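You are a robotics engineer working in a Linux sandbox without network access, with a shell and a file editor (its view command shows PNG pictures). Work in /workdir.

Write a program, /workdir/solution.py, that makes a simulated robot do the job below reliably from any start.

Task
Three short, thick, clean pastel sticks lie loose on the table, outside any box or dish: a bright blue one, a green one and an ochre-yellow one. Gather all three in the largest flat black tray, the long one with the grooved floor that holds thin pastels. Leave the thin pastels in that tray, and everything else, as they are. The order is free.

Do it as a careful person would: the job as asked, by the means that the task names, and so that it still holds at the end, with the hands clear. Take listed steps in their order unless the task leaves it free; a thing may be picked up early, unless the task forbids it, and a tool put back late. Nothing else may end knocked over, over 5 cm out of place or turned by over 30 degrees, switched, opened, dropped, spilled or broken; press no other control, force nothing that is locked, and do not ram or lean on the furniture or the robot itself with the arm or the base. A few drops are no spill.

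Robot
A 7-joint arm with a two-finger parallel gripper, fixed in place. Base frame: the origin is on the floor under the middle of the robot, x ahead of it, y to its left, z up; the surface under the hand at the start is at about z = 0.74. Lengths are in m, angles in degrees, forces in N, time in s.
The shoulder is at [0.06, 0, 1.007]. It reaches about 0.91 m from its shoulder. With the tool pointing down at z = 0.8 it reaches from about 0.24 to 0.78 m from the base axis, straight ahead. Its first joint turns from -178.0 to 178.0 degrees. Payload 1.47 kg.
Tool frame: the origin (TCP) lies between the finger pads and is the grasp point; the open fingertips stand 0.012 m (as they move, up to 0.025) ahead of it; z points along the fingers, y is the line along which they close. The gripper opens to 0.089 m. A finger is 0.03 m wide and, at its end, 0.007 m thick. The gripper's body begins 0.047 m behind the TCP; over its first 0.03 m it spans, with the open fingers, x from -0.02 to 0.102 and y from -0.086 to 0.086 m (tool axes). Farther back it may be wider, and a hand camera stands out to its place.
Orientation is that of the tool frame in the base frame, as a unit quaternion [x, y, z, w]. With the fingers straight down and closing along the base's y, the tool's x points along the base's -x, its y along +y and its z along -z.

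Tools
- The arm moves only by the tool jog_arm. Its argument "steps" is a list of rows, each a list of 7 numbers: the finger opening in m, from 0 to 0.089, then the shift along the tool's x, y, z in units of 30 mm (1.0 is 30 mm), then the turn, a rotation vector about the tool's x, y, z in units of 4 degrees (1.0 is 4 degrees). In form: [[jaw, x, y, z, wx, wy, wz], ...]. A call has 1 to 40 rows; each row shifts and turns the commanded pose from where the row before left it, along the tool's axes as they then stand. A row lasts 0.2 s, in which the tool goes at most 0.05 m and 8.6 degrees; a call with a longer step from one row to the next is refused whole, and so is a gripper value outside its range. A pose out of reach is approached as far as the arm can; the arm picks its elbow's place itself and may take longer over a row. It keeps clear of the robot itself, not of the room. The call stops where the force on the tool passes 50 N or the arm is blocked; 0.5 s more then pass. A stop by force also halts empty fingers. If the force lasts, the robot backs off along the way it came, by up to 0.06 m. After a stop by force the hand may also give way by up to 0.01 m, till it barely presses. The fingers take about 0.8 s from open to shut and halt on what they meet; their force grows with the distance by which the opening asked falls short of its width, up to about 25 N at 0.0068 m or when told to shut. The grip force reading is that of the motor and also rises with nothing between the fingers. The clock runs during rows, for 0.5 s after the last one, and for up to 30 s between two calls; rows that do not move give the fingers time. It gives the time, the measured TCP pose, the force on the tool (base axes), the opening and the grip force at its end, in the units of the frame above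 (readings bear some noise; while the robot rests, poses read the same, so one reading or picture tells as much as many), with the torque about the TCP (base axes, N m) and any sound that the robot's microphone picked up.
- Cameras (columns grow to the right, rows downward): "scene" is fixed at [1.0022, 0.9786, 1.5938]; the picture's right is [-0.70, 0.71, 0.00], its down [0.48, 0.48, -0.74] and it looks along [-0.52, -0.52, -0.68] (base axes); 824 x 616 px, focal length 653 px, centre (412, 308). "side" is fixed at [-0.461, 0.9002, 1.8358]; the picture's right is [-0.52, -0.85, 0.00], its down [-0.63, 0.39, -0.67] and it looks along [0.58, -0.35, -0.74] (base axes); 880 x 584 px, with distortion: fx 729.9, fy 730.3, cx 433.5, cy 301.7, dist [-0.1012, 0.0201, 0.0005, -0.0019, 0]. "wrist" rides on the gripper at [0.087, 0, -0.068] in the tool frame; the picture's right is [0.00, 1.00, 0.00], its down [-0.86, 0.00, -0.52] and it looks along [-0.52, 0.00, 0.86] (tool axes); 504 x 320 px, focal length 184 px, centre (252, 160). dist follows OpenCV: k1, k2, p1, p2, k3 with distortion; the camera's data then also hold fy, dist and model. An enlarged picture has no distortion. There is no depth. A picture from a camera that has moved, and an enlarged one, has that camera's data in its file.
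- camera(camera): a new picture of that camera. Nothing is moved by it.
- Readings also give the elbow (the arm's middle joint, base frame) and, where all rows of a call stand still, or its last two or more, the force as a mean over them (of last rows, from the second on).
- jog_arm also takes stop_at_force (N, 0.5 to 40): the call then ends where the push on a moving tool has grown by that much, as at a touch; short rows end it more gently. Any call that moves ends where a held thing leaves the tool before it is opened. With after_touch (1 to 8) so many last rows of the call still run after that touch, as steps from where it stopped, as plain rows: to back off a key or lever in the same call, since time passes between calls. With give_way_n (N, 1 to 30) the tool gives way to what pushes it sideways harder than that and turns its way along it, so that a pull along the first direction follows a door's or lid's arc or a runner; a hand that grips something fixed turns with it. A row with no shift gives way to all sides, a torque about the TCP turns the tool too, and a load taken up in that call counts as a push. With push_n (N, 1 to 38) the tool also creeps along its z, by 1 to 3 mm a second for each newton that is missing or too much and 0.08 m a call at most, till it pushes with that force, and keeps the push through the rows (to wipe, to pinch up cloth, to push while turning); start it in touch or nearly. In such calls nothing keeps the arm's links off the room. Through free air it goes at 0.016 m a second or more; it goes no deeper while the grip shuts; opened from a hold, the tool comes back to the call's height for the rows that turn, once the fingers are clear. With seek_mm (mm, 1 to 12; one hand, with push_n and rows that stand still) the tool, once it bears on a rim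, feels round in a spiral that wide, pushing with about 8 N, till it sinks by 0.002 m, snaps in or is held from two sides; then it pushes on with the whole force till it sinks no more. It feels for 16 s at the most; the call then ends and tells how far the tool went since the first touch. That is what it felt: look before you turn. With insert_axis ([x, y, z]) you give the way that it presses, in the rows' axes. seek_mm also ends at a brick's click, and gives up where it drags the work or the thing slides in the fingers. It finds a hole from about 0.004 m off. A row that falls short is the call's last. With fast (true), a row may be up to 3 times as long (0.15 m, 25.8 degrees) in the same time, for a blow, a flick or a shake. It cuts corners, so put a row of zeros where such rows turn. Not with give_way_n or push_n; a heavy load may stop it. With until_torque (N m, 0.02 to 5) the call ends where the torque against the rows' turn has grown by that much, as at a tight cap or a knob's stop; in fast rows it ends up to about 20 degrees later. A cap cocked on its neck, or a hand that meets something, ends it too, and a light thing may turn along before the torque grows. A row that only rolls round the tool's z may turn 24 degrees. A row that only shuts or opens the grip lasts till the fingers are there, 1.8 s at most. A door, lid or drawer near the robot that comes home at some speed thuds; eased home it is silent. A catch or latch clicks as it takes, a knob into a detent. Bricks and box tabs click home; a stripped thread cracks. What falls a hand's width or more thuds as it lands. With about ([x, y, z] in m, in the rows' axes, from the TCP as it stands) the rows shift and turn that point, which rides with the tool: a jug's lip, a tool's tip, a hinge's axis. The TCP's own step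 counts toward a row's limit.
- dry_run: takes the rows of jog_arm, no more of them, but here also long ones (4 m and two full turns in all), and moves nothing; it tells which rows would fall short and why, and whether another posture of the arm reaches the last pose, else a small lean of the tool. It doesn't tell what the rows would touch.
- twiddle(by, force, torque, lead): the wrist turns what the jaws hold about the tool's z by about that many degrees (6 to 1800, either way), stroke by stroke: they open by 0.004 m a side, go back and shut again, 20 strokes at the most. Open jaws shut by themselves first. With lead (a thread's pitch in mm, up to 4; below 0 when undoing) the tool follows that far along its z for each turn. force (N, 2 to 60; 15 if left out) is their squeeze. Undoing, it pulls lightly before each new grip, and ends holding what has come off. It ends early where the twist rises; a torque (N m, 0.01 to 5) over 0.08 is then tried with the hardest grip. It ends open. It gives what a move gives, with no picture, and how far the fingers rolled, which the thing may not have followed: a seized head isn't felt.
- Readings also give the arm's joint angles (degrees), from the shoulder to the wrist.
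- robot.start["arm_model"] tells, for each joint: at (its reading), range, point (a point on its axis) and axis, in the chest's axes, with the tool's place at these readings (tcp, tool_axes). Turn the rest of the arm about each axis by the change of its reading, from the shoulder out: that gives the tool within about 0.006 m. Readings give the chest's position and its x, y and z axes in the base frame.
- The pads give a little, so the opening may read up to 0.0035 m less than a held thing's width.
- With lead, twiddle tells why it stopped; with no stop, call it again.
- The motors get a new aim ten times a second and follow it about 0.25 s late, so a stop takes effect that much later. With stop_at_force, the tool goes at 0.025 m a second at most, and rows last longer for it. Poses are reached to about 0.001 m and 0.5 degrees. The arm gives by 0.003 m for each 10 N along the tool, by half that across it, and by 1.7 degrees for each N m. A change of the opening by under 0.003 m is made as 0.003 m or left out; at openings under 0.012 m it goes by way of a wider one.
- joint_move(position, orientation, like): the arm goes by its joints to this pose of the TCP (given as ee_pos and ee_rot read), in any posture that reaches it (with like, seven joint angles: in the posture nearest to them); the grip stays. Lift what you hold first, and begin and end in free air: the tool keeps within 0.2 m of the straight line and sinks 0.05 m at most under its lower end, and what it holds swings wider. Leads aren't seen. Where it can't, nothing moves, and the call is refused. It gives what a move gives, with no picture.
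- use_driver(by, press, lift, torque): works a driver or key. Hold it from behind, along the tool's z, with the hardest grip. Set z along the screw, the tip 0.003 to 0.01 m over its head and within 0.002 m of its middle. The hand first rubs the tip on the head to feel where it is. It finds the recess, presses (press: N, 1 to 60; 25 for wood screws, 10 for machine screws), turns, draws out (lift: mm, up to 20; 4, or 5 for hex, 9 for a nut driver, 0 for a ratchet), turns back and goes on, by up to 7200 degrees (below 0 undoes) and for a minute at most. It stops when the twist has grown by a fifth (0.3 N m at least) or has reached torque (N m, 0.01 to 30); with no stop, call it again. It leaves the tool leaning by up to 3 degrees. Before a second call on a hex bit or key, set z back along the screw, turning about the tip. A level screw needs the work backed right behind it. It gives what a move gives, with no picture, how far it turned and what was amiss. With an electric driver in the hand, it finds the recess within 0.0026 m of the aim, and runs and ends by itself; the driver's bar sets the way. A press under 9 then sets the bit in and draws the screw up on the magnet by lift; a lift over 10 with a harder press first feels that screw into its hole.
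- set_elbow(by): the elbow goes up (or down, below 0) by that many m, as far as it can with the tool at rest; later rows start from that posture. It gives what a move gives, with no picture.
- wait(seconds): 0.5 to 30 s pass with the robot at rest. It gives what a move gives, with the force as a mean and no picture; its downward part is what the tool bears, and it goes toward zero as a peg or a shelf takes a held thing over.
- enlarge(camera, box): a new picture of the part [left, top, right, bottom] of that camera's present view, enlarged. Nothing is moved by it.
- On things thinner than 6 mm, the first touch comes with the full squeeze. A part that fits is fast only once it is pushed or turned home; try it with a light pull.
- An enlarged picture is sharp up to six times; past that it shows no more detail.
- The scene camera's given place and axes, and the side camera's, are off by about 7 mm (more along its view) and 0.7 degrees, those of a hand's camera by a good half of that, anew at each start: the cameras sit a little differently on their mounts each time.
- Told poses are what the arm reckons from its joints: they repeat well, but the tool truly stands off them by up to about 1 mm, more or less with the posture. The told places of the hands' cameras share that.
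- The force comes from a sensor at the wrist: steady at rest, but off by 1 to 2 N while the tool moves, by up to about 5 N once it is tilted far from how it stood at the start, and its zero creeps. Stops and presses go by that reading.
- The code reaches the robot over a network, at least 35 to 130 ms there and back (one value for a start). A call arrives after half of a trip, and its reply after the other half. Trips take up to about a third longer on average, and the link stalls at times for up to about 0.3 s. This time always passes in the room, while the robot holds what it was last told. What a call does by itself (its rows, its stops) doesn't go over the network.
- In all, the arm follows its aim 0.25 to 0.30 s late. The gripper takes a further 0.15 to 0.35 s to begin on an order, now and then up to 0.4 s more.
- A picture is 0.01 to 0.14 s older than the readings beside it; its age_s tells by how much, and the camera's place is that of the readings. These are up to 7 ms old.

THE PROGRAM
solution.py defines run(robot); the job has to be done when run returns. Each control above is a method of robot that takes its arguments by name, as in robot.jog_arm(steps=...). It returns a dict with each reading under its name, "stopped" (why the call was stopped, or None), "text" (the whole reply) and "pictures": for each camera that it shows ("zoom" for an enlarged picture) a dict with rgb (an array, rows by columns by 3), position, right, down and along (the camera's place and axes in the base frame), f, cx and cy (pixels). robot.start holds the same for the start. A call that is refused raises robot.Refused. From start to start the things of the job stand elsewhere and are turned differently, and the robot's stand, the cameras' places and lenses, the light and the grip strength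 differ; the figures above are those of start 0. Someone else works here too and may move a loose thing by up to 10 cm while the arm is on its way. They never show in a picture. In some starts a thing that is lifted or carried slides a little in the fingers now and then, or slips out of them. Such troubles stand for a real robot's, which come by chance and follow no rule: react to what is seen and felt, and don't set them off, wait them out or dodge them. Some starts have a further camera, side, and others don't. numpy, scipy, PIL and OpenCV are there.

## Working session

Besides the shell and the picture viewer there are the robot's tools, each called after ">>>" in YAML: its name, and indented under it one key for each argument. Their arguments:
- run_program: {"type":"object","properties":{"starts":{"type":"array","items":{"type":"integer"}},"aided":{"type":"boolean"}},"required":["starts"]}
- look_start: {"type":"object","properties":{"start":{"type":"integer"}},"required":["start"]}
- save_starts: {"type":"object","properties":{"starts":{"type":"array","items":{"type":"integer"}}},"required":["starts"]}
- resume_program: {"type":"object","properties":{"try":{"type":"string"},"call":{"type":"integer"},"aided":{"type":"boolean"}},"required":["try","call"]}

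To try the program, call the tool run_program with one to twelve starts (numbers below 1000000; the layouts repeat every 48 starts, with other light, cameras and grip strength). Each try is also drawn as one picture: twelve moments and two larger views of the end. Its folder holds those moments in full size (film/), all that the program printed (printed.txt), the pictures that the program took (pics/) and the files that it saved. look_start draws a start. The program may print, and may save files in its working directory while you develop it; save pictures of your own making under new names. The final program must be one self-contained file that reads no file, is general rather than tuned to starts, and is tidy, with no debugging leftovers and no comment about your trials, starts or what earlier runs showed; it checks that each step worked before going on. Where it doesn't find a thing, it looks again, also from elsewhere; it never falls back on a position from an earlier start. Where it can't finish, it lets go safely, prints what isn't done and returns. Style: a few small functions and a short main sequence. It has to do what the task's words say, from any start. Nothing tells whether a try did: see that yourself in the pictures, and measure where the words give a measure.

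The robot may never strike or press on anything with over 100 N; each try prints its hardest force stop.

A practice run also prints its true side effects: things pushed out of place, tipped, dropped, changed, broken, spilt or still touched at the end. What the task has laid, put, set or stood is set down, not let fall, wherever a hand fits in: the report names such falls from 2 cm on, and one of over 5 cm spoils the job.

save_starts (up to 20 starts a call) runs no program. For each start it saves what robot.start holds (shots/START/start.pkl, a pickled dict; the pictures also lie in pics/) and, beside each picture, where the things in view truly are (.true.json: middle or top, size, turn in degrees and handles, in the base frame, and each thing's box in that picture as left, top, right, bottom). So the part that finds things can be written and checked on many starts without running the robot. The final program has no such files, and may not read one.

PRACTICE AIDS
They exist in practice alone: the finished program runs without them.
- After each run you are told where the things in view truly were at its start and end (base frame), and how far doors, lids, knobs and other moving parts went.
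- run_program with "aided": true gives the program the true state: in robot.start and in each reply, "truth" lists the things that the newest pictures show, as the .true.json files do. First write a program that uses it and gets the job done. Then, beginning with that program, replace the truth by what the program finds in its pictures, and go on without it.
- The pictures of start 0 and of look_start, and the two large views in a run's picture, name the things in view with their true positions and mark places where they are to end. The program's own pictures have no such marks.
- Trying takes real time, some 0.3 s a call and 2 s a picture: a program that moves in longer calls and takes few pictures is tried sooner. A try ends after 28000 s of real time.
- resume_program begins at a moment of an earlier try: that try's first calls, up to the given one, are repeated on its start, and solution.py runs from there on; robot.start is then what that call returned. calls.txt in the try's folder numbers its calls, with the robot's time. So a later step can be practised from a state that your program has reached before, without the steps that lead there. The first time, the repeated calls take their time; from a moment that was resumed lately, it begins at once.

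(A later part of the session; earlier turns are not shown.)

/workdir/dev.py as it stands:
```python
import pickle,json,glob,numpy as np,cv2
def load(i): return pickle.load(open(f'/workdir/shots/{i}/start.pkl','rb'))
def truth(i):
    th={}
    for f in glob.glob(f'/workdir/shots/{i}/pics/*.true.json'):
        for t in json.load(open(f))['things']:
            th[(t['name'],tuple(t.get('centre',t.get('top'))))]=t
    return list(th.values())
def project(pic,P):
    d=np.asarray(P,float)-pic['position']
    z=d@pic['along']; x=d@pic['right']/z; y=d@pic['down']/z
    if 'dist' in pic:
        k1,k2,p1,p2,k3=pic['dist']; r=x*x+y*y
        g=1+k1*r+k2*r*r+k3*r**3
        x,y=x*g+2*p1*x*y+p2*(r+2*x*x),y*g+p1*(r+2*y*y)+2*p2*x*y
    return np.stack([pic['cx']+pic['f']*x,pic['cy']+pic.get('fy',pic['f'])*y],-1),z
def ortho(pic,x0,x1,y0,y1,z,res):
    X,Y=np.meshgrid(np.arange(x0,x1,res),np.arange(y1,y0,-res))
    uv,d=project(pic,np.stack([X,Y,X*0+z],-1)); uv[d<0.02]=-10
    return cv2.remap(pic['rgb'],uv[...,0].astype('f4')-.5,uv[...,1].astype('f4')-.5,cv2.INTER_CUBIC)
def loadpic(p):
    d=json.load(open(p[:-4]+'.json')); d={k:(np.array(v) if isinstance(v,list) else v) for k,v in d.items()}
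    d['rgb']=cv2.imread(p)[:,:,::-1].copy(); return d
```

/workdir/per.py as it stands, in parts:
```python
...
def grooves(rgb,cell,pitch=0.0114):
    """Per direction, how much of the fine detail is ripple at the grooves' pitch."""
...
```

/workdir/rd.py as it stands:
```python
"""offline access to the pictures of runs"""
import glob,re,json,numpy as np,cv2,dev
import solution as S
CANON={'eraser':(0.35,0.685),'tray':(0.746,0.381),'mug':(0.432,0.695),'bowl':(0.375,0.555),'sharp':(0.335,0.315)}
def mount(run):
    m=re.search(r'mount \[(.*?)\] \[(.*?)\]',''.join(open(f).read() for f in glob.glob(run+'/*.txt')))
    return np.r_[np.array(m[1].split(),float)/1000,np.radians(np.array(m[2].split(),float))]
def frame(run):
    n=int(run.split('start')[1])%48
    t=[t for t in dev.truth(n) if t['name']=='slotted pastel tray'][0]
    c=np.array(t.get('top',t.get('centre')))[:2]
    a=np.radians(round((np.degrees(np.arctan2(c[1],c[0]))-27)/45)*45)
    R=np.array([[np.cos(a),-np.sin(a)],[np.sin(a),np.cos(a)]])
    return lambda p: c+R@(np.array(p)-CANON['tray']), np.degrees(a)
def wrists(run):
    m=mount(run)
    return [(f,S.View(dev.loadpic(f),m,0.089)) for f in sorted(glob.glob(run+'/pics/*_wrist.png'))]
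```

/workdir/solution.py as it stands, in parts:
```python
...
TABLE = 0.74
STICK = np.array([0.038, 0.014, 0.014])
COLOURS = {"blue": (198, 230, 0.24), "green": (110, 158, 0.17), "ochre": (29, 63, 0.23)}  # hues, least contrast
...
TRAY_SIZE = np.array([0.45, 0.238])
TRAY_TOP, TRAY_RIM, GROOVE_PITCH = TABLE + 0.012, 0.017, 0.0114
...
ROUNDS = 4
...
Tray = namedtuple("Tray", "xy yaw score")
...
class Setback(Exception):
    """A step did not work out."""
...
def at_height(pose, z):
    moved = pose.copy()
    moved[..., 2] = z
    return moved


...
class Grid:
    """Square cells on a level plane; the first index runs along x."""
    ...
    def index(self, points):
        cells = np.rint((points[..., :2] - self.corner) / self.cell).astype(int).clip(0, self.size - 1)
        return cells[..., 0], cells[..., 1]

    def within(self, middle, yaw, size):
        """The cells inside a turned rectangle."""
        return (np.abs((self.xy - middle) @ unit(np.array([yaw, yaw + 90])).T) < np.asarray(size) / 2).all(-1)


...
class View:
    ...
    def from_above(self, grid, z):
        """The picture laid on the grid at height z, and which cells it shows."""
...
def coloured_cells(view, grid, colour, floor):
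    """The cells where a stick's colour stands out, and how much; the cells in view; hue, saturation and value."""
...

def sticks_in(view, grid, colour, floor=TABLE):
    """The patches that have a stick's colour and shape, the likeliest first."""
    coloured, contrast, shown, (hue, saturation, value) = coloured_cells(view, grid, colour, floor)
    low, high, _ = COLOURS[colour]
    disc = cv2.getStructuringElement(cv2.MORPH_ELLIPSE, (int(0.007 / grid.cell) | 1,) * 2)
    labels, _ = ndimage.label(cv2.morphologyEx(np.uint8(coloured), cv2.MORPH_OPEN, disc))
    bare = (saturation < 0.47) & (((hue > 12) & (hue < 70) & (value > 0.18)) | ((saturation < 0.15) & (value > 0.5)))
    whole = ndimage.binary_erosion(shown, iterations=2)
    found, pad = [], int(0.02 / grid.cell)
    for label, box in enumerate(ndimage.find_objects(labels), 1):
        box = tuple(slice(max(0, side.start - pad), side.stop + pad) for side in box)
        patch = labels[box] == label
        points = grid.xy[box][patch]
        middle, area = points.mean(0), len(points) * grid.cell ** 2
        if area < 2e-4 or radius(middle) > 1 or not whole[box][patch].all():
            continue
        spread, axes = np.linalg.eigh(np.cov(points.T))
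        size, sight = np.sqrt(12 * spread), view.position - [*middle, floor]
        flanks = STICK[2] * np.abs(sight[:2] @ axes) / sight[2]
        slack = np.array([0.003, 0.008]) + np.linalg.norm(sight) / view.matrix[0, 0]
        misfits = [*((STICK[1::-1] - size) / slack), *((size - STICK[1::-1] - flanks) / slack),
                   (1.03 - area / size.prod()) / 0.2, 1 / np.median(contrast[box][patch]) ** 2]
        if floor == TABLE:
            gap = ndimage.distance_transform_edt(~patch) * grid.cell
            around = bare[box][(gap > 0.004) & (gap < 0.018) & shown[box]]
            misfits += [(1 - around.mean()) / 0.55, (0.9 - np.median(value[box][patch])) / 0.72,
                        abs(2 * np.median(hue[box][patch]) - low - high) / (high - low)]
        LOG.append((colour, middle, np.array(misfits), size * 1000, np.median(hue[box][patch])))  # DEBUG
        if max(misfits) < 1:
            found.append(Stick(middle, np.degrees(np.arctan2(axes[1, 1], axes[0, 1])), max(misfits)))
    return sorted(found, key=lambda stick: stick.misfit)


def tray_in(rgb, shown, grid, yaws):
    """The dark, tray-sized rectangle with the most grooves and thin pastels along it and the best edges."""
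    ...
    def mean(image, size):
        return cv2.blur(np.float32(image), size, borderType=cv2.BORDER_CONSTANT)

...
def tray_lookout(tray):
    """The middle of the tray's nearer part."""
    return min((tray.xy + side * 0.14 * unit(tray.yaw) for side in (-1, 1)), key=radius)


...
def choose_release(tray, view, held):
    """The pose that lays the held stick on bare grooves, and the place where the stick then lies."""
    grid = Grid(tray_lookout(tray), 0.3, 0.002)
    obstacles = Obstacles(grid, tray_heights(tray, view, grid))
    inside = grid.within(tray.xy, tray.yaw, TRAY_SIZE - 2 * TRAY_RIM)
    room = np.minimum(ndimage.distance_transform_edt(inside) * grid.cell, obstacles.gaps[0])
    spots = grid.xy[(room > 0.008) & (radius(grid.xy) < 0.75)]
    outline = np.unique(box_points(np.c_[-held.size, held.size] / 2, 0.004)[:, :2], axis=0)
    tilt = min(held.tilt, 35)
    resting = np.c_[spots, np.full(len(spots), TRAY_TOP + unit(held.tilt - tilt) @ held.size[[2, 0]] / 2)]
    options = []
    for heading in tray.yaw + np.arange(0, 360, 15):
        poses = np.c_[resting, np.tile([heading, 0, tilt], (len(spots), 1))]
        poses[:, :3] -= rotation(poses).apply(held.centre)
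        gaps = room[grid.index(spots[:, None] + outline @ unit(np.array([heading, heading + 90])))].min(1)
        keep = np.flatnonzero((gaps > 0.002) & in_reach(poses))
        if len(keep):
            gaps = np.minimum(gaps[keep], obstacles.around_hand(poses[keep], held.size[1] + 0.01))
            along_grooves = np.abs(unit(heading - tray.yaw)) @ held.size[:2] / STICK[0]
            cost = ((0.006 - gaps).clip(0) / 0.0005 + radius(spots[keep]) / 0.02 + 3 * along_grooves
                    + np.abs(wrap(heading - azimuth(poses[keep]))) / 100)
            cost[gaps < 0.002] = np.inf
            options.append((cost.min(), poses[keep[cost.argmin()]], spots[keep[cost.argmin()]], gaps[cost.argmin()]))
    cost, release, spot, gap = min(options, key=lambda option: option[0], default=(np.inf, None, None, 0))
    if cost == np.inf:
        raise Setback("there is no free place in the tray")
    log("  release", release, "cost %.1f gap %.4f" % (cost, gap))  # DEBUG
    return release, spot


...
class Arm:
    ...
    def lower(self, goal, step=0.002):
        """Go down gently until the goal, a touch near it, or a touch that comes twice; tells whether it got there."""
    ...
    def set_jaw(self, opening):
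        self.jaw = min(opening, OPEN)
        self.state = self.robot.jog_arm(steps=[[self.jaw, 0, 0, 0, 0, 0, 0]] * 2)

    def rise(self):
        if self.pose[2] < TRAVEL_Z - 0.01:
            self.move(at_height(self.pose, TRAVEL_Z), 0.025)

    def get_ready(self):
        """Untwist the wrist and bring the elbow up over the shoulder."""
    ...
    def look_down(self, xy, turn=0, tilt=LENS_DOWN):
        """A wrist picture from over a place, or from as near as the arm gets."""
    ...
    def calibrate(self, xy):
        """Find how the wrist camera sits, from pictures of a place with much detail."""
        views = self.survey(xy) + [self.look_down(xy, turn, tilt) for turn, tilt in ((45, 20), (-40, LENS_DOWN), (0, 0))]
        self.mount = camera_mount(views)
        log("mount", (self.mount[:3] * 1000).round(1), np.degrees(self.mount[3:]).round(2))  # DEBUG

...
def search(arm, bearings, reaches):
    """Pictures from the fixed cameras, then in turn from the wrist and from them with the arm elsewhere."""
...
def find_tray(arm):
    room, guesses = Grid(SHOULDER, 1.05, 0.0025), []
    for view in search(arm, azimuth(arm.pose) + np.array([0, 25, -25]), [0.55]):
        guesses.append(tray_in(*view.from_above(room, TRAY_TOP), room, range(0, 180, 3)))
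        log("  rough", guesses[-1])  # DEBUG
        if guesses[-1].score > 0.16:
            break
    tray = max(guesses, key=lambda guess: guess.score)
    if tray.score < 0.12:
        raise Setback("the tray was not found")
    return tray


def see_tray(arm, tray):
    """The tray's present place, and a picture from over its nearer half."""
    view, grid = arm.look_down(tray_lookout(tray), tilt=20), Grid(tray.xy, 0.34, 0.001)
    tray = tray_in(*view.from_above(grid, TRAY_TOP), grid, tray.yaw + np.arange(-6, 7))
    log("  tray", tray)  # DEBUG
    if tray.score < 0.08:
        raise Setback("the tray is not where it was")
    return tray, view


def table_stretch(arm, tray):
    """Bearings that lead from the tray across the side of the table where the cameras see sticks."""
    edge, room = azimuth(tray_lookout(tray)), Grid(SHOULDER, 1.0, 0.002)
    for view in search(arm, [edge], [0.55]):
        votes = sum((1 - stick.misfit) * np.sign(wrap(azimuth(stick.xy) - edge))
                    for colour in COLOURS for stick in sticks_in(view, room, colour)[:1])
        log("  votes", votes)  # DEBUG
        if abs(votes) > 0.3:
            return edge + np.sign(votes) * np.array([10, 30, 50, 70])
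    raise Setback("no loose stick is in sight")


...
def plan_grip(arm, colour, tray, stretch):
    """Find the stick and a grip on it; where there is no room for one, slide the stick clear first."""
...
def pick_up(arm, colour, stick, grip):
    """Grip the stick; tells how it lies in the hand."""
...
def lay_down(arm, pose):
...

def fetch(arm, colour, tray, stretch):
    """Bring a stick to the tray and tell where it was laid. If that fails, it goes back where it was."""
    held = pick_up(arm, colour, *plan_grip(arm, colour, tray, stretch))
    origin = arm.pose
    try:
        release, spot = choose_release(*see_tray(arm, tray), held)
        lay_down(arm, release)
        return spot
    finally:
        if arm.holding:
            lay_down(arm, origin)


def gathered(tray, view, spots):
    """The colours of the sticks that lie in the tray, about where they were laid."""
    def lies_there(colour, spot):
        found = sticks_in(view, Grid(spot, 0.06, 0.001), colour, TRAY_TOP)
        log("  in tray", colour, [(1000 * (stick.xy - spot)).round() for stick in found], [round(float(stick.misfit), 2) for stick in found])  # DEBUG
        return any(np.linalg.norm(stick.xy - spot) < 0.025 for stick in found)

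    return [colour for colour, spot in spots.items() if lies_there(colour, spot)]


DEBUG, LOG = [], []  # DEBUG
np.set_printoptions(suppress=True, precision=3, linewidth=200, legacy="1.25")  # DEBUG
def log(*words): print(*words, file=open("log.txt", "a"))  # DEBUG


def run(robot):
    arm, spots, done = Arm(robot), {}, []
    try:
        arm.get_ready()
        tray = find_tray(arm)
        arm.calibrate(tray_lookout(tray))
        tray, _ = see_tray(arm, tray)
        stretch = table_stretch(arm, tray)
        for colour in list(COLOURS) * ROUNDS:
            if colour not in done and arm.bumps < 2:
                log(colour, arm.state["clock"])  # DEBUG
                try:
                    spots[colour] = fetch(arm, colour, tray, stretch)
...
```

```bash
cd /workdir && python - <<'EOF'
s=open('solution.py').read()
def rep(a,b,n=1):
    global s
    assert s.count(a)==n,(a,s.count(a))
    s=s.replace(a,b)
rep('''def sticks_in(view, grid, colour, floor=TABLE):
    """The patches that have a stick's colour and shape, the likeliest first."""
    coloured, contrast, shown, (hue, saturation, value) = coloured_cells(view, grid, colour, floor)
    low, high, _ = COLOURS[colour]
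    disc = cv2.getStructuringElement(cv2.MORPH_ELLIPSE, (int(0.007 / grid.cell) | 1,) * 2)
    labels, _ = ndimage.label(cv2.morphologyEx(np.uint8(coloured), cv2.MORPH_OPEN, disc))
''','''def thick_parts(cells, grid):
    """The cells less everything as narrow as a pencil or a thin pastel."""
    disc = cv2.getStructuringElement(cv2.MORPH_ELLIPSE, (int(0.007 / grid.cell) | 1,) * 2)
    return cv2.morphologyEx(np.uint8(cells), cv2.MORPH_OPEN, disc) > 0


def sticks_in(view, grid, colour):
    """The patches on the table that have a stick's colour and shape, the likeliest first."""
    coloured, contrast, shown, (hue, saturation, value) = coloured_cells(view, grid, colour, TABLE)
    low, high, _ = COLOURS[colour]
    labels, _ = ndimage.label(thick_parts(coloured, grid))
''')
rep('view.position - [*middle, floor]','view.position - [*middle, TABLE]')
rep('''        misfits = [*((STICK[1::-1] - size) / slack), *((size - STICK[1::-1] - flanks) / slack),
                   (1.03 - area / size.prod()) / 0.2, 1 / np.median(contrast[box][patch]) ** 2]
        if floor == TABLE:
            gap = ndimage.distance_transform_edt(~patch) * grid.cell
            around = bare[box][(gap > 0.004) & (gap < 0.018) & shown[box]]
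            misfits += [(1 - around.mean()) / 0.55, (0.9 - np.median(value[box][patch])) / 0.72,
                        abs(2 * np.median(hue[box][patch]) - low - high) / (high - low)]
''','''        gap = ndimage.distance_transform_edt(~patch) * grid.cell
        around = bare[box][(gap > 0.004) & (gap < 0.018) & shown[box]]
        misfits = [*((STICK[1::-1] - size) / slack), *((size - STICK[1::-1] - flanks) / slack),
                   (1.03 - area / size.prod()) / 0.2, 1 / np.median(contrast[box][patch]) ** 2,
                   (1 - around.mean()) / 0.55, (0.9 - np.median(value[box][patch])) / 0.72,
                   abs(2 * np.median(hue[box][patch]) - low - high) / (high - low)]
''')
# release returns the pose only
rep('"""The pose that lays the held stick on bare grooves, and the place where the stick then lies."""','"""The pose that lays the held stick on bare grooves."""')
rep('''poses[keep[cost.argmin()]], spots[keep[cost.argmin()]], gaps[cost.argmin()]))
    cost, release, spot, gap = min(options, key=lambda option: option[0], default=(np.inf, None, None, 0))
''','''poses[keep[cost.argmin()]]))
    cost, release = min(options, key=lambda option: option[0], default=(np.inf, None))
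''')
rep('''"cost %.1f gap %.4f" % (cost, gap))  # DEBUG
    return release, spot''','''"cost %.1f" % cost)  # DEBUG
    return release''')
i=s.index('def see_tray('); j=s.index('def table_stretch(')
s=s[:i]+'''def see_tray(arm, tray):
    """The tray's present place, and a picture from over its nearer half."""
    for yaws in (tray.yaw + np.arange(-6, 7), np.arange(0, 180, 2)):
        view, grid = arm.look_down(tray_lookout(tray), tilt=20), Grid(tray.xy, 0.34, 0.001)
        found = tray_in(*view.from_above(grid, TRAY_TOP), grid, yaws)
        log("  tray", found)  # DEBUG
        if found.score > 0.08:
            return found, view
    raise Setback("the tray is not where it was")


'''+s[j:]
rep('search(arm, [edge], [0.55])','search(arm, edge + np.array([0, 20, -20]), [0.55])')
rep('np.array([0, 25, -25])','np.array([0, 20, -20])')
i=s.index('def fetch(')
s=s[:i]+'''def fetch(arm, colour, tray, stretch):
    """Bring a stick to the tray. If that fails, it goes back where it was."""
    held = pick_up(arm, colour, *plan_grip(arm, colour, tray, stretch))
    origin = arm.pose
    try:
        lay_down(arm, choose_release(*see_tray(arm, tray), held))
    finally:
        if arm.holding:
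            lay_down(arm, origin)


def has_arrived(colour, tray, before, now):
    """Whether a thick patch of this colour lies in the tray that was not there before."""
    grid = Grid(tray.xy, 0.26, 0.001)
    old, new = (thick_parts(coloured_cells(view, grid, colour, TRAY_TOP)[0], grid) for view in (before, now))
    new &= ~ndimage.binary_dilation(old, iterations=3) & grid.within(tray.xy, tray.yaw, TRAY_SIZE - 2 * TRAY_RIM)
    area = np.bincount(ndimage.label(new)[0][new]).max(initial=0) * grid.cell ** 2
    log("  in tray", colour, round(area * 1e6))  # DEBUG
    return area > 0.6 * STICK[0] * STICK[1]


def gather(arm, missing):
    """Fetch sticks until the tray shows them all; `missing` is kept up to date."""
    arm.get_ready()
    tray = find_tray(arm)
    arm.calibrate(tray_lookout(tray))
    tray, before = see_tray(arm, tray)
    stretch, tried = table_stretch(arm, tray), set()
    for colour in list(COLOURS) * ROUNDS:
        if colour in missing:
            log(colour, arm.state["clock"])  # DEBUG
            try:
                fetch(arm, colour, tray, stretch)
            except Setback as setback:
                print(f"The {colour} stick: {setback}.")
                log(f"The {colour} stick: {setback}.")  # DEBUG
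                if arm.bumps > 1 or arm.holding:
                    return
            tried.add(colour)
            tray, now = see_tray(arm, tray)
            missing[:] = [each for each in COLOURS if each not in tried or not has_arrived(each, tray, before, now)]


def withdraw(arm):
    """Set down anything still held, and lift the hand clear."""
    if arm.holding:
        arm.lower(at_height(arm.pose, TABLE + 0.02), 0.005)
        arm.set_jaw(arm.state["opening"] + 0.01)
    arm.rise()


DEBUG, LOG = [], []  # DEBUG
np.set_printoptions(suppress=True, precision=3, linewidth=200, legacy="1.25")  # DEBUG
def log(*words): print(*words, file=open("log.txt", "a"))  # DEBUG


def run(robot):
    arm, missing = Arm(robot), list(COLOURS)
    try:
        gather(arm, missing)
    except (Setback, robot.Refused) as setback:
        print(f"Giving up: {setback}.")
    with contextlib.suppress(Setback, robot.Refused):
        withdraw(arm)
    import pickle; pickle.dump([(a, tuple(b), c, d, e) for a, b, c, d, e in DEBUG], open("debug.pkl", "wb"))  # DEBUG
    print("Not seen in the tray: " + ", ".join(missing) if missing else "All three sticks are in the tray.")
'''
open('solution.py','w').write(s)
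EOF
cp solution.py v5.py
cat > harness.txt <<'EOF'


_run = run
class _Rig:
    """practice only: hides the side camera, lets go once in mid-carry, and misplaces a stick once"""
    def __init__(self, robot, drop_after):
        self._r, self.Refused, self.n, self.drop_after = robot, robot.Refused, 0, drop_after
        self.start = dict(robot.start); self.start["pictures"] = {k: v for k, v in robot.start["pictures"].items() if k != "side"}
        self.last = robot.start
    def __getattr__(self, name): return getattr(self._r, name)
    def jog_arm(self, steps, **kw):
        if steps[0][0] == 0 and 0.006 < self.last["opening"] < 0.045 and len(steps) > 2:
            self.n += 1
            if self.n in self.drop_after:
                k = int(len(steps) * self.drop_after[self.n])
                if k: self._r.jog_arm(steps=steps[:k], **kw)
                self._r.jog_arm(steps=[[self.last["opening"] + 0.01, 0, 0, 0, 0, 0, 0]] * 2)
                self.last = self._r.jog_arm(steps=[[0, 0, 0, 0, 0, 0, 0]] * 2)
                log("DROPPED", self.last["ee_pos"], self.last["text"][:150])
                return self.last
        self.last = self._r.jog_arm(steps=steps, **kw)
        return self.last
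_locate, _count = locate, [0]
def locate(arm, colour, near):
    found = _locate(arm, colour, near); _count[0] += 1
    if found and _count[0] == 1:
        return found[0]._replace(xy=found[0].xy + [0.0, -0.03]), found[1]
    return found
def run(robot):
    _run(_Rig(robot, {2: 0.3, 12: 0.2}))
EOF
cat v5.py harness.txt > solution.py; python -c "import solution"
```

```text
(no output)
```

>>> run_program:
  starts: [32,33,34,7]

```text
start 32: the program ran to its end; ended at 278 s after 143 calls; force stops 0; side effects: none; picture: runs/011_start32/film.png
truly, at the start (base frame, m): soft half stick middle [0.086, 0.711, 0.747], turned -96.0 degrees; slotted pastel tray top [0.796, 0.381, 0.752], turned -91.0 degrees; soft half stick middle [0.168, 0.512, 0.747], turned -9.0 degrees; soft half stick middle [0.132, 0.697, 0.747], turned -110.0 degrees; electric pencil sharpener middle [0.385, 0.315, 0.801], turned -90.0 degrees; shavings tray middle [0.372, 0.315, 0.765], turned -90.0 degrees; electric pencil sharpener cord middle [0.6, 0.146, 0.748]; hard pastel middle [0.614, 0.326, 0.751], turned -1.0 degrees; hard pastel middle [0.615, 0.337, 0.751], turned -1.0 degrees; hard pastel middle [0.653, 0.314, 0.751], turned -1.0 degrees
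truly, at the end (base frame, m): soft half stick middle [0.643, 0.369, 0.759], turned -90.0 degrees; slotted pastel tray top [0.796, 0.381, 0.752], turned -91.0 degrees; soft half stick middle [0.662, 0.357, 0.759], turned 100.0 degrees; soft half stick middle [0.603, 0.37, 0.759], turned -90.0 degrees; hard pastel middle [0.615, 0.337, 0.751], turned -1.0 degrees; hard pastel middle [0.614, 0.326, 0.751], turned -1.0 degrees; hard pastel middle [0.653, 0.314, 0.751], turned -1.0 degrees; hard pastel middle [0.654, 0.418, 0.756], turned 178.0 degrees; hard pastel middle [0.687, 0.386, 0.758], turned -88.0 degrees; hard pastel middle [0.657, 0.429, 0.757], turned 177.0 degrees; hard pastel middle [0.636, 0.439, 0.751], turned -1.0 degrees; hard pastel middle [0.637, 0.45, 0.751], turned -1.0 degrees; hard pastel middle [0.637, 0.462, 0.751], turned -1.0 degrees; hard pastel middle [0.744, 0.336, 0.751], turned -1.0 degrees; hard pastel middle [0.759, 0.359, 0.751], turned -1.0 degrees; hard pastel middle [0.756, 0.313, 0.751], turned -1.0 degrees
MOVED [0.082 0.679]
The blue stick: it has moved.
SLIP [ 0.293  0.505  0.929  3.859  0.253 16.463] 104.0
The green stick: it slipped out of the fingers.
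SLIP [ 0.641  0.371  0.808 90.15  -0.102 15.034] 217.7
The blue stick: it slipped out of the fingers.
All three sticks are in the tray.

start 33: the program ran to its end; ended at 281 s after 144 calls; force stops 0; side effects: none; picture: runs/011_start33/film.png
truly, at the start (base frame, m): soft half stick middle [0.087, 0.639, 0.747], turned -4.0 degrees; slotted pastel tray top [0.746, 0.381, 0.752], turned -91.0 degrees; soft half stick middle [0.22, 0.658, 0.747], turned -106.0 degrees; soft half stick middle [-0.003, 0.658, 0.747], turned -44.0 degrees; electric pencil sharpener middle [0.335, 0.315, 0.801], turned -90.0 degrees; shavings tray middle [0.322, 0.315, 0.765], turned -90.0 degrees; bristle brush middle [0.25, 0.51, 0.746], turned -87.0 degrees; sanding paddle middle [0.192, 0.54, 0.743], turned -87.0 degrees; water bowl middle [0.375, 0.555, 0.771], turned -90.0 degrees; hard pastel middle [0.564, 0.326, 0.751], turned -1.0 degrees; hard pastel middle [0.565, 0.337, 0.751], turned -1.0 degrees; electric pencil sharpener cord middle [0.55, 0.146, 0.748]
truly, at the end (base frame, m): soft half stick middle [0.597, 0.365, 0.759], turned -88.0 degrees; slotted pastel tray top [0.746, 0.381, 0.752], turned -91.0 degrees; soft half stick middle [0.647, 0.303, 0.759], turned -75.0 degrees; soft half stick middle [0.555, 0.369, 0.759], turned -91.0 degrees; hard pastel middle [0.565, 0.337, 0.751], turned -1.0 degrees; hard pastel middle [0.564, 0.326, 0.751], turned -1.0 degrees; hard pastel middle [0.603, 0.314, 0.751], turned -1.0 degrees; hard pastel middle [0.637, 0.386, 0.758], turned -88.0 degrees; hard pastel middle [0.604, 0.418, 0.756], turned 178.0 degrees; hard pastel middle [0.607, 0.429, 0.757], turned 177.0 degrees; hard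 pastel middle [0.586, 0.439, 0.751], turned -1.0 degrees; hard pastel middle [0.587, 0.45, 0.751], turned -1.0 degrees; hard pastel middle [0.587, 0.462, 0.751], turned -1.0 degrees; hard pastel middle [0.694, 0.336, 0.751], turned -1.0 degrees; hard pastel middle [0.709, 0.359, 0.751], turned -1.0 degrees; hard pastel middle [0.706, 0.313, 0.751], turned -1.0 degrees
MOVED [0.087 0.607]
The blue stick: it has moved.
SLIP [ 0.321  0.607  0.928 66.656 -0.121 16.297] 100.4
The green stick: it slipped out of the fingers.
SLIP [ 0.596  0.367  0.808 90.353  0.198 15.195] 216.5
The blue stick: it slipped out of the fingers.
All three sticks are in the tray.

start 34: the program ran to its end; ended at 213 s after 115 calls; force stops 0; side effects: none; picture: runs/011_start34/film.png
truly, at the start (base frame, m): soft half stick middle [0.658, -0.15, 0.747], turned -118.0 degrees; slotted pastel tray top [0.381, -0.746, 0.752], turned 179.0 degrees; soft half stick middle [0.656, 0.029, 0.747], turned 110.0 degrees; soft half stick middle [0.651, -0.091, 0.747], turned 138.0 degrees; electric pencil sharpener middle [0.315, -0.335, 0.801], turned 180.0 degrees; shavings tray middle [0.315, -0.322, 0.765], turned 180.0 degrees; bristle brush middle [0.51, -0.25, 0.746], turned -177.0 degrees; sanding paddle middle [0.54, -0.192, 0.743], turned -177.0 degrees; water bowl middle [0.555, -0.375, 0.771], turned 180.0 degrees; hard pastel middle [0.326, -0.564, 0.751], turned -91.0 degrees; hard pastel middle [0.337, -0.565, 0.751], turned -91.0 degrees; electric pencil sharpener cord middle [0.146, -0.55, 0.748]; hard pastel middle [0.314, -0.603, 0.751], turned -91.0 degrees; hard pastel middle [0.439, -0.586, 0.751], turned -91.0 degrees; hard pastel middle [0.45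, -0.587, 0.751], turned -91.0 degrees; eraser middle [0.685, -0.35, 0.746], turned -110.0 degrees
truly, at the end (base frame, m): soft half stick middle [0.658, -0.15, 0.747], turned -118.0 degrees; slotted pastel tray top [0.381, -0.746, 0.752], turned 179.0 degrees; soft half stick middle [0.364, -0.596, 0.759], turned 15.0 degrees; soft half stick middle [0.381, -0.555, 0.759], turned 179.0 degrees; hard pastel middle [0.337, -0.565, 0.751], turned -91.0 degrees; hard pastel middle [0.326, -0.564, 0.751], turned -91.0 degrees; hard pastel middle [0.314, -0.603, 0.751], turned -91.0 degrees; hard pastel middle [0.418, -0.604, 0.756], turned 88.0 degrees; hard pastel middle [0.386, -0.637, 0.758], turned -178.0 degrees; hard pastel middle [0.429, -0.607, 0.757], turned 87.0 degrees; hard pastel middle [0.439, -0.586, 0.751], turned -91.0 degrees; hard pastel middle [0.45, -0.587, 0.751], turned -91.0 degrees; hard pastel middle [0.462, -0.588, 0.751], turned -91.0 degrees; hard pastel middle [0.336, -0.694, 0.751], turned -91.0 degrees; hard pastel middle [0.358, -0.71, 0.751], turned -91.0 degrees; hard pastel middle [0.313, -0.706, 0.751], turned -91.0 degrees
MOVED [ 0.657 -0.18 ]
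The blue stick: it has moved.
SLIP [  0.644  -0.161   0.928 -67.34    0.058  16.26 ] 97.2
The green stick: it slipped out of the fingers.
All three sticks are in the tray.

start 7: the program ran to its end; ended at 319 s after 167 calls; force stops 0; side effects: none; picture: runs/011_start7/film.png
truly, at the start (base frame, m): soft half stick middle [0.071, 0.594, 0.747], turned 35.0 degrees; slotted pastel tray top [0.746, 0.381, 0.752], turned -91.0 degrees; soft half stick middle [0.135, 0.514, 0.747], turned -111.0 degrees; soft half stick middle [0.07, 0.837, 0.747], turned -85.0 degrees; electric pencil sharpener middle [0.335, 0.315, 0.801], turned -90.0 degrees; shavings tray middle [0.322, 0.315, 0.765], turned -90.0 degrees; bristle brush middle [0.25, 0.51, 0.746], turned -87.0 degrees; water bowl middle [0.375, 0.555, 0.771], turned -90.0 degrees; hard pastel middle [0.564, 0.326, 0.751], turned -1.0 degrees; hard pastel middle [0.565, 0.337, 0.751], turned -1.0 degrees; hard pastel middle [0.603, 0.314, 0.751], turned -1.0 degrees; sanding paddle middle [0.192, 0.54, 0.743], turned -87.0 degrees; hard pastel middle [0.586, 0.439, 0.751], turned -1.0 degrees; hard pastel middle [0.604, 0.418, 0.756], turned 178.0 degrees; hard pastel middle [0.587, 0.45, 0.751], turned -1.0 degrees; hard pastel middle [0.607, 0.429, 0.757], turned 177.0 degrees
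truly, at the end (base frame, m): soft half stick middle [0.598, 0.368, 0.759], turned 44.0 degrees; slotted pastel tray top [0.746, 0.381, 0.752], turned -91.0 degrees; soft half stick middle [0.623, 0.294, 0.759], turned 23.0 degrees; soft half stick middle [0.558, 0.37, 0.759], turned -91.0 degrees; hard pastel middle [0.565, 0.337, 0.751], turned -1.0 degrees; hard pastel middle [0.564, 0.326, 0.751], turned -1.0 degrees; hard pastel middle [0.603, 0.314, 0.751], turned -1.0 degrees; hard pastel middle [0.637, 0.386, 0.758], turned -88.0 degrees; hard pastel middle [0.604, 0.418, 0.756], turned 178.0 degrees; hard pastel middle [0.607, 0.429, 0.757], turned 177.0 degrees; hard pastel middle [0.586, 0.439, 0.751], turned -1.0 degrees; hard pastel middle [0.587, 0.45, 0.751], turned -1.0 degrees; hard pastel middle [0.587, 0.462, 0.751], turned -1.0 degrees; hard pastel middle [0.694, 0.336, 0.751], turned -1.0 degrees; hard pastel middle [0.709, 0.359, 0.751], turned -1.0 degrees; hard pastel middle [0.706, 0.313, 0.751], turned -1.0 degrees
MOVED [0.072 0.563]
The blue stick: it has moved.
SLIP [  0.265   0.505   0.928 123.558   0.016  16.564] 95.5
The green stick: it slipped out of the fingers.
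SLIP [  0.256   0.513   0.792 178.411  -8.084   4.593] 252.0
The green stick: it slipped out of the fingers.
All three sticks are in the tray.
```

```bash
cd /workdir && cp v5.py solution.py && grep -E "^(blue|green|ochre)|in tray|  tray|DROPPED|rough|votes" runs/011_start34/log.txt | cut -c1-140; grep -h "in tray" runs/011_start{32,33,7}/log.txt | awk '{print $NF}' | sort -n | tr '\n' ' '; cat > t27.py <<'EOF'
import rd,dev,glob,re,numpy as np,cv2,sys, solution as S
from scipy import ndimage
run=sys.argv[1]; c=sys.argv[2]
W=rd.wrists(run); F,a=rd.frame(run); tc=F(rd.CANON['tray']); g=S.Grid(tc,0.26,0.001)
ims=[]
for v in (W[9][1],W[-1][1]):
    rgb,_=v.from_above(g,S.TRAY_TOP+0.008); m=S.thick_parts(S.coloured_cells(v,g,c,S.TRAY_TOP)[0],g)
    im=rgb[...,::-1].copy(); im[m&~ndimage.binary_erosion(m)]=(0,0,255); ims.append(im)
cv2.imwrite('view/a.png',np.hstack(ims))
EOF
python t27.py runs/011_start34 blue
```

```text
  rough Tray(xy=array([ 0.375, -0.725]), yaw=90, score=0.2747107148170471)
  tray Tray(xy=array([ 0.382, -0.744]), yaw=90, score=0.1328323930501938)
  votes 1.857347846031189
blue 29.0
  tray Tray(xy=array([ 0.379, -0.745]), yaw=89, score=0.14670507609844208)
  in tray blue 516
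green 57.3
DROPPED [0.6436, -0.1607, 0.9279] clock: 97.2
  tray Tray(xy=array([ 0.38 , -0.744]), yaw=89, score=0.144869863986969)
  in tray blue 413
  in tray green 0
ochre 101.2
  tray Tray(xy=array([ 0.38 , -0.743]), yaw=89, score=0.14327290654182434)
  tray Tray(xy=array([ 0.38 , -0.744]), yaw=89, score=0.14566469192504883)
  in tray blue 454
  in tray green 0
  in tray ochre 709
green 159.2
  tray Tray(xy=array([ 0.38 , -0.744]), yaw=89, score=0.14629629254341125)
  tray Tray(xy=array([ 0.38 , -0.744]), yaw=89, score=0.14344522356987)
  in tray blue 469
  in tray green 677
  in tray ochre 702
0 0 0 0 0 0 0 0 0 0 0 0 0 0 0 4 89 100 112 644 681 681 691 695 698 722 723 729 732 741 747 772 801 805 807 818 821 826 839 
```

View /workdir/view/a.png

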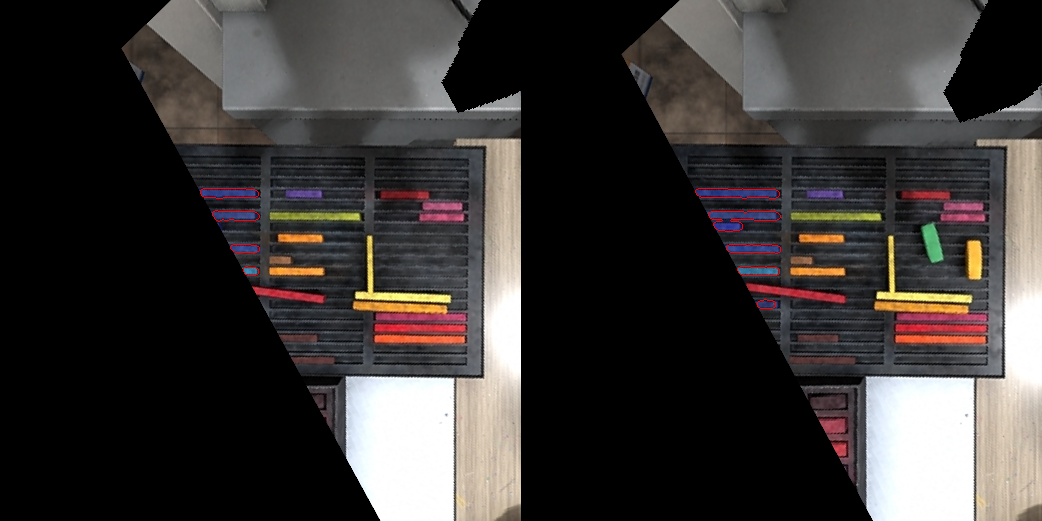

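```bash
cd /workdir && python - <<'EOF'
s=open('solution.py').read()
def rep(a,b,n=1):
    global s
    assert s.count(a)==n,(a,s.count(a))
    s=s.replace(a,b)
rep('''def thick_parts(cells, grid):
    """The cells less everything as narrow as a pencil or a thin pastel."""
    disc = cv2.getStructuringElement(cv2.MORPH_ELLIPSE, (int(0.007 / grid.cell) | 1,) * 2)
    return cv2.morphologyEx(np.uint8(cells), cv2.MORPH_OPEN, disc) > 0
''','''def thick_patches(cells, grid, width):
    """Numbers for the patches that remain when all that is narrower than `width` is taken away."""
    disc = cv2.getStructuringElement(cv2.MORPH_ELLIPSE, (int(width / grid.cell) | 1,) * 2)
    return ndimage.label(cv2.morphologyEx(np.uint8(cells), cv2.MORPH_OPEN, disc))[0]
''')
rep('labels, _ = ndimage.label(thick_parts(coloured, grid))','labels = thick_patches(coloured, grid, 0.007)')
i=s.index('def fetch('); j=s.index('def withdraw(')
s=s[:i]+'''def deliver(arm, tray, held):
    """Lay the held stick in the tray. If that fails, it goes back where it was."""
    origin = arm.pose
    try:
        lay_down(arm, choose_release(*see_tray(arm, tray), held))
    finally:
        if arm.holding:
            lay_down(arm, origin)


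def has_arrived(colour, tray, before, now):
    """Whether a thick patch of this colour lies in the tray where there was none before."""
    grid = Grid(tray.xy, 0.26, 0.001)
    old, _, shown, _ = coloured_cells(before, grid, colour, TRAY_TOP)
    free = shown & ~ndimage.binary_dilation(old) & grid.within(tray.xy, tray.yaw, TRAY_SIZE - 2 * TRAY_RIM)
    labels = thick_patches(coloured_cells(now, grid, colour, TRAY_TOP)[0], grid, 0.0105)
    area = np.bincount(labels[free], minlength=2)[1:].max() * grid.cell ** 2
    log("  in tray", colour, round(area * 1e6))  # DEBUG
    return area > 0.6 * STICK[0] * STICK[1]


def gather(arm, missing):
    """Fetch sticks until the tray shows them all; `missing` is kept up to date."""
    arm.get_ready()
    tray = find_tray(arm)
    arm.calibrate(tray_lookout(tray))
    tray, before = see_tray(arm, tray)
    stretch, lifted = table_stretch(arm, tray), set()
    for colour in list(COLOURS) * ROUNDS:
        if colour in missing:
            log(colour, arm.state["clock"])  # DEBUG
            try:
                held = pick_up(arm, colour, *plan_grip(arm, colour, tray, stretch))
                lifted.add(colour)
                deliver(arm, tray, held)
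            except Setback as setback:
                print(f"The {colour} stick: {setback}.")
                log(f"The {colour} stick: {setback}.")  # DEBUG
                if arm.bumps > 1 or arm.holding:
                    return
            tray, now = see_tray(arm, tray)
            missing[:] = [each for each in COLOURS if not (each in lifted and has_arrived(each, tray, before, now))]


'''+s[j:]
open('solution.py','w').write(s)
EOF
cat > t26.py <<'EOF'
import rd,dev,glob,re,numpy as np,cv2,sys, solution as S
A=[]
S.log=lambda *w: A.append(w[2])
pos=[];neg=[]
for run in sorted(glob.glob('runs/00[89]*')+glob.glob('runs/01*')):
    W=rd.wrists(run)
    F,a=rd.frame(run); tc=F(rd.CANON['tray']); tray=S.Tray(tc,a,0)
    first=W[9][1]
    same=[v for f,v in W[10:] if np.linalg.norm(v.position-first.position)<0.06 and abs(v.axes[2][2]-first.axes[2][2])<0.01]
    for c in S.COLOURS:
        A.clear()
        for v in same: S.has_arrived(c,tray,first,v)
        pos+=[x for x in A if x>320]; neg+=[x for x in A if x<=320]
        if A[-1]<320 or A[0]>320 or any(x>320>y for x,y in zip(A,A[1:])): print(run,c,A)
print(sorted(pos)[:10],len(pos),sorted(neg)[-10:],len(neg))
EOF
python t26.py
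```

```text
runs/008_start35 blue [0, 0, 0, 0, 0, 0, 0, 0]
runs/009_start4 blue [0, 0, 8, 0, 0, 0, 1, 0]
runs/011_start34 blue [0, 0, 0, 0, 0, 0]
[631, 635, 635, 638, 639, 639, 639, 641, 644, 645] 215 [64, 71, 73, 80, 87, 106, 116, 147, 155, 270] 250
```

```bash
cd /workdir && sed -i 's/return area > 0.6 \* STICK\[0\] \* STICK\[1\]/return area > 0.75 * STICK[0] * STICK[1]/' solution.py && cp solution.py v5.py && ls shots | sort -n | tr '\n' ' '; cat t15.py t6.py; python -c "
import random; random.seed(5)
for b in range(4): print([48*random.randrange(3,20000)+(b*20+i)%36 for i in range(20)])"
```

```text
0 1 2 3 4 5 6 7 8 9 10 11 12 13 14 15 16 17 18 19 20 21 22 23 24 25 26 27 28 29 30 31 32 33 34 35 import dev,numpy as np,cv2,sys
import solution as S
np.set_printoptions(precision=3,suppress=True,linewidth=200)
room=S.Grid(S.SHOULDER,1.0,0.002); miss=0;n=0;fp=0; ms=[]
for i in range(36):
    st=dev.load(i); T=np.array([t['centre'][:2] for t in dev.truth(i) if t['name']=='soft half stick'])
    for cam in ('scene','side'):
        v=S.View(st['pictures'][cam]); line=''
        for c in S.COLOURS:
            F=S.sticks_in(v,room,c); ok=[np.linalg.norm(T-f.xy,axis=1).min()<0.045 for f in F]; n+=1
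            if not any(ok): miss+=1; line+=f' {c} MISS'
            else: ms.append(F[ok.index(True)].misfit)
            for k,(f,o) in enumerate(zip(F,ok)):
                if not o: fp+=1; line+=f' {c} fp#{k} {f.xy} {f.misfit:.2f}'
        if line: print(i,cam,line)
print(n,miss,fp,np.percentile(ms,[50,90,100]))
from solution import *
from dev import load,truth
from multiprocessing import Pool
cv2.setNumThreads(1)
room=Grid(SHOULDER,1.05,0.0025)
def job(a):
    i,cam=a
    s=load(i); T=[t for t in truth(i) if 'slotted' in t['name']][0]
    rgb,seen=View(s['pictures'][cam]).from_above(room,0.752)
    b=tray_in(rgb,seen,room,range(0,180,3))
    seen=seen&~room.within(np.array(T['top'][:2]),T['yaw']+90,TRAY_SIZE+0.03)
    f=tray_in(rgb*seen[...,None],seen,room,range(0,180,3))
    return i,cam,round(float(b[2]),3),round(float(np.linalg.norm(b[0]-T['top'][:2])*1000)),round((b[1]-T['yaw'])%180-90),round(f.score,3)
with Pool(2) as p: R=p.map(job,[(i,c) for i in range(36) for c in('scene','side')])
R.sort(key=lambda r:r[2])
print(R[:8]); print('bad',[r for r in R if r[3]>35 or abs(r[4])>3]); print('false',sorted(r[5] for r in R)[-8:])
[401904, 564049, 833810, 45747, 732484, 391829, 81702, 246823, 178184, 584889, 737914, 387947, 599004, 855373, 160526, 902847, 392320, 20753, 341010, 642115]
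[439748, 286533, 612694, 251159, 113304, 218425, 699818, 199419, 208156, 2957, 8526, 329599, 339056, 261009, 262018, 455171, 493440, 312961, 848258, 322227]
[285844, 309797, 602886, 470071, 34040, 568233, 652714, 261179, 229308, 415069, 102590, 522111, 474112, 948737, 922050, 5443, 937556, 531621, 103990, 487655]
[559080, 481561, 756314, 496827, 290764, 757037, 743406, 277183, 89792, 403089, 36130, 562691, 636000, 28561, 863714, 658899, 576100, 592085, 910038, 14407]
```

>>> save_starts:
  starts: [401904,564049,833810,45747,732484,391829,81702,246823,178184,584889,737914,387947,599004,855373,160526,902847,392320,20753,341010,642115]

```text
shots/401904: start.pkl, pics/000_scene.true.json, pics/000_wrist.true.json, pics/000_side.true.json
shots/564049: start.pkl, pics/000_scene.true.json, pics/000_wrist.true.json, pics/000_side.true.json
shots/833810: start.pkl, pics/000_scene.true.json, pics/000_wrist.true.json, pics/000_side.true.json
shots/45747: start.pkl, pics/000_scene.true.json, pics/000_wrist.true.json, pics/000_side.true.json
shots/732484: start.pkl, pics/000_scene.true.json, pics/000_wrist.true.json, pics/000_side.true.json
shots/391829: start.pkl, pics/000_scene.true.json, pics/000_wrist.true.json, pics/000_side.true.json
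shots/81702: start.pkl, pics/000_scene.true.json, pics/000_wrist.true.json, pics/000_side.true.json
shots/246823: start.pkl, pics/000_scene.true.json, pics/000_wrist.true.json, pics/000_side.true.json
shots/178184: start.pkl, pics/000_scene.true.json, pics/000_wrist.true.json, pics/000_side.true.json
shots/584889: start.pkl, pics/000_scene.true.json, pics/000_wrist.true.json, pics/000_side.true.json
shots/737914: start.pkl, pics/000_scene.true.json, pics/000_wrist.true.json, pics/000_side.true.json
shots/387947: start.pkl, pics/000_scene.true.json, pics/000_wrist.true.json, pics/000_side.true.json
shots/599004: start.pkl, pics/000_scene.true.json, pics/000_wrist.true.json, pics/000_side.true.json
shots/855373: start.pkl, pics/000_scene.true.json, pics/000_wrist.true.json, pics/000_side.true.json
shots/160526: start.pkl, pics/000_scene.true.json, pics/000_wrist.true.json, pics/000_side.true.json
shots/902847: start.pkl, pics/000_scene.true.json, pics/000_wrist.true.json, pics/000_side.true.json
shots/392320: start.pkl, pics/000_scene.true.json, pics/000_wrist.true.json, pics/000_side.true.json
shots/20753: start.pkl, pics/000_scene.true.json, pics/000_wrist.true.json, pics/000_side.true.json
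shots/341010: start.pkl, pics/000_scene.true.json, pics/000_wrist.true.json, pics/000_side.true.json
shots/642115: start.pkl, pics/000_scene.true.json, pics/000_wrist.true.json, pics/000_side.true.json
```

>>> save_starts:
  starts: [439748,286533,612694,251159,113304,218425,699818,199419,208156,2957,8526,329599,339056,261009,262018,455171,493440,312961,848258,322227]

```text
shots/439748: start.pkl, pics/000_scene.true.json, pics/000_wrist.true.json, pics/000_side.true.json
shots/286533: start.pkl, pics/000_scene.true.json, pics/000_wrist.true.json, pics/000_side.true.json
shots/612694: start.pkl, pics/000_scene.true.json, pics/000_wrist.true.json, pics/000_side.true.json
shots/251159: start.pkl, pics/000_scene.true.json, pics/000_wrist.true.json, pics/000_side.true.json
shots/113304: start.pkl, pics/000_scene.true.json, pics/000_wrist.true.json, pics/000_side.true.json
shots/218425: start.pkl, pics/000_scene.true.json, pics/000_wrist.true.json, pics/000_side.true.json
shots/699818: start.pkl, pics/000_scene.true.json, pics/000_wrist.true.json, pics/000_side.true.json
shots/199419: start.pkl, pics/000_scene.true.json, pics/000_wrist.true.json, pics/000_side.true.json
shots/208156: start.pkl, pics/000_scene.true.json, pics/000_wrist.true.json, pics/000_side.true.json
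shots/2957: start.pkl, pics/000_scene.true.json, pics/000_wrist.true.json, pics/000_side.true.json
shots/8526: start.pkl, pics/000_scene.true.json, pics/000_wrist.true.json, pics/000_side.true.json
shots/329599: start.pkl, pics/000_scene.true.json, pics/000_wrist.true.json, pics/000_side.true.json
shots/339056: start.pkl, pics/000_scene.true.json, pics/000_wrist.true.json, pics/000_side.true.json
shots/261009: start.pkl, pics/000_scene.true.json, pics/000_wrist.true.json, pics/000_side.true.json
shots/262018: start.pkl, pics/000_scene.true.json, pics/000_wrist.true.json, pics/000_side.true.json
shots/455171: start.pkl, pics/000_scene.true.json, pics/000_wrist.true.json, pics/000_side.true.json
shots/493440: start.pkl, pics/000_scene.true.json, pics/000_wrist.true.json, pics/000_side.true.json
shots/312961: start.pkl, pics/000_scene.true.json, pics/000_wrist.true.json, pics/000_side.true.json
shots/848258: start.pkl, pics/000_scene.true.json, pics/000_wrist.true.json, pics/000_side.true.json
shots/322227: start.pkl, pics/000_scene.true.json, pics/000_wrist.true.json, pics/000_side.true.json
```

>>> save_starts:
  starts: [285844,309797,602886,470071,34040,568233,652714,261179,229308,415069,102590,522111,474112,948737,922050,5443,937556,531621,103990,487655]

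```text
shots/285844: start.pkl, pics/000_scene.true.json, pics/000_wrist.true.json, pics/000_side.true.json
shots/309797: start.pkl, pics/000_scene.true.json, pics/000_wrist.true.json, pics/000_side.true.json
shots/602886: start.pkl, pics/000_scene.true.json, pics/000_wrist.true.json, pics/000_side.true.json
shots/470071: start.pkl, pics/000_scene.true.json, pics/000_wrist.true.json, pics/000_side.true.json
shots/34040: start.pkl, pics/000_scene.true.json, pics/000_wrist.true.json, pics/000_side.true.json
shots/568233: start.pkl, pics/000_scene.true.json, pics/000_wrist.true.json, pics/000_side.true.json
shots/652714: start.pkl, pics/000_scene.true.json, pics/000_wrist.true.json, pics/000_side.true.json
shots/261179: start.pkl, pics/000_scene.true.json, pics/000_wrist.true.json, pics/000_side.true.json
shots/229308: start.pkl, pics/000_scene.true.json, pics/000_wrist.true.json, pics/000_side.true.json
shots/415069: start.pkl, pics/000_scene.true.json, pics/000_wrist.true.json, pics/000_side.true.json
shots/102590: start.pkl, pics/000_scene.true.json, pics/000_wrist.true.json, pics/000_side.true.json
shots/522111: start.pkl, pics/000_scene.true.json, pics/000_wrist.true.json, pics/000_side.true.json
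shots/474112: start.pkl, pics/000_scene.true.json, pics/000_wrist.true.json, pics/000_side.true.json
shots/948737: start.pkl, pics/000_scene.true.json, pics/000_wrist.true.json, pics/000_side.true.json
shots/922050: start.pkl, pics/000_scene.true.json, pics/000_wrist.true.json, pics/000_side.true.json
shots/5443: start.pkl, pics/000_scene.true.json, pics/000_wrist.true.json, pics/000_side.true.json
shots/937556: start.pkl, pics/000_scene.true.json, pics/000_wrist.true.json, pics/000_side.true.json
shots/531621: start.pkl, pics/000_scene.true.json, pics/000_wrist.true.json, pics/000_side.true.json
shots/103990: start.pkl, pics/000_scene.true.json, pics/000_wrist.true.json, pics/000_side.true.json
shots/487655: start.pkl, pics/000_scene.true.json, pics/000_wrist.true.json, pics/000_side.true.json
```

>>> save_starts:
  starts: [559080,481561,756314,496827,290764,757037,743406,277183,89792,403089,36130,562691,636000,28561,863714,658899,576100,592085,910038,14407]

```text
shots/559080: start.pkl, pics/000_scene.true.json, pics/000_wrist.true.json, pics/000_side.true.json
shots/481561: start.pkl, pics/000_scene.true.json, pics/000_wrist.true.json, pics/000_side.true.json
shots/756314: start.pkl, pics/000_scene.true.json, pics/000_wrist.true.json, pics/000_side.true.json
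shots/496827: start.pkl, pics/000_scene.true.json, pics/000_wrist.true.json, pics/000_side.true.json
shots/290764: start.pkl, pics/000_scene.true.json, pics/000_wrist.true.json, pics/000_side.true.json
shots/757037: start.pkl, pics/000_scene.true.json, pics/000_wrist.true.json, pics/000_side.true.json
shots/743406: start.pkl, pics/000_scene.true.json, pics/000_wrist.true.json, pics/000_side.true.json
shots/277183: start.pkl, pics/000_scene.true.json, pics/000_wrist.true.json, pics/000_side.true.json
shots/89792: start.pkl, pics/000_scene.true.json, pics/000_wrist.true.json, pics/000_side.true.json
shots/403089: start.pkl, pics/000_scene.true.json, pics/000_wrist.true.json, pics/000_side.true.json
shots/36130: start.pkl, pics/000_scene.true.json, pics/000_wrist.true.json, pics/000_side.true.json
shots/562691: start.pkl, pics/000_scene.true.json, pics/000_wrist.true.json, pics/000_side.true.json
shots/636000: start.pkl, pics/000_scene.true.json, pics/000_wrist.true.json, pics/000_side.true.json
shots/28561: start.pkl, pics/000_scene.true.json, pics/000_wrist.true.json, pics/000_side.true.json
shots/863714: start.pkl, pics/000_scene.true.json, pics/000_wrist.true.json, pics/000_side.true.json
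shots/658899: start.pkl, pics/000_scene.true.json, pics/000_wrist.true.json, pics/000_side.true.json
shots/576100: start.pkl, pics/000_scene.true.json, pics/000_wrist.true.json, pics/000_side.true.json
shots/592085: start.pkl, pics/000_scene.true.json, pics/000_wrist.true.json, pics/000_side.true.json
shots/910038: start.pkl, pics/000_scene.true.json, pics/000_wrist.true.json, pics/000_side.true.json
shots/14407: start.pkl, pics/000_scene.true.json, pics/000_wrist.true.json, pics/000_side.true.json
```

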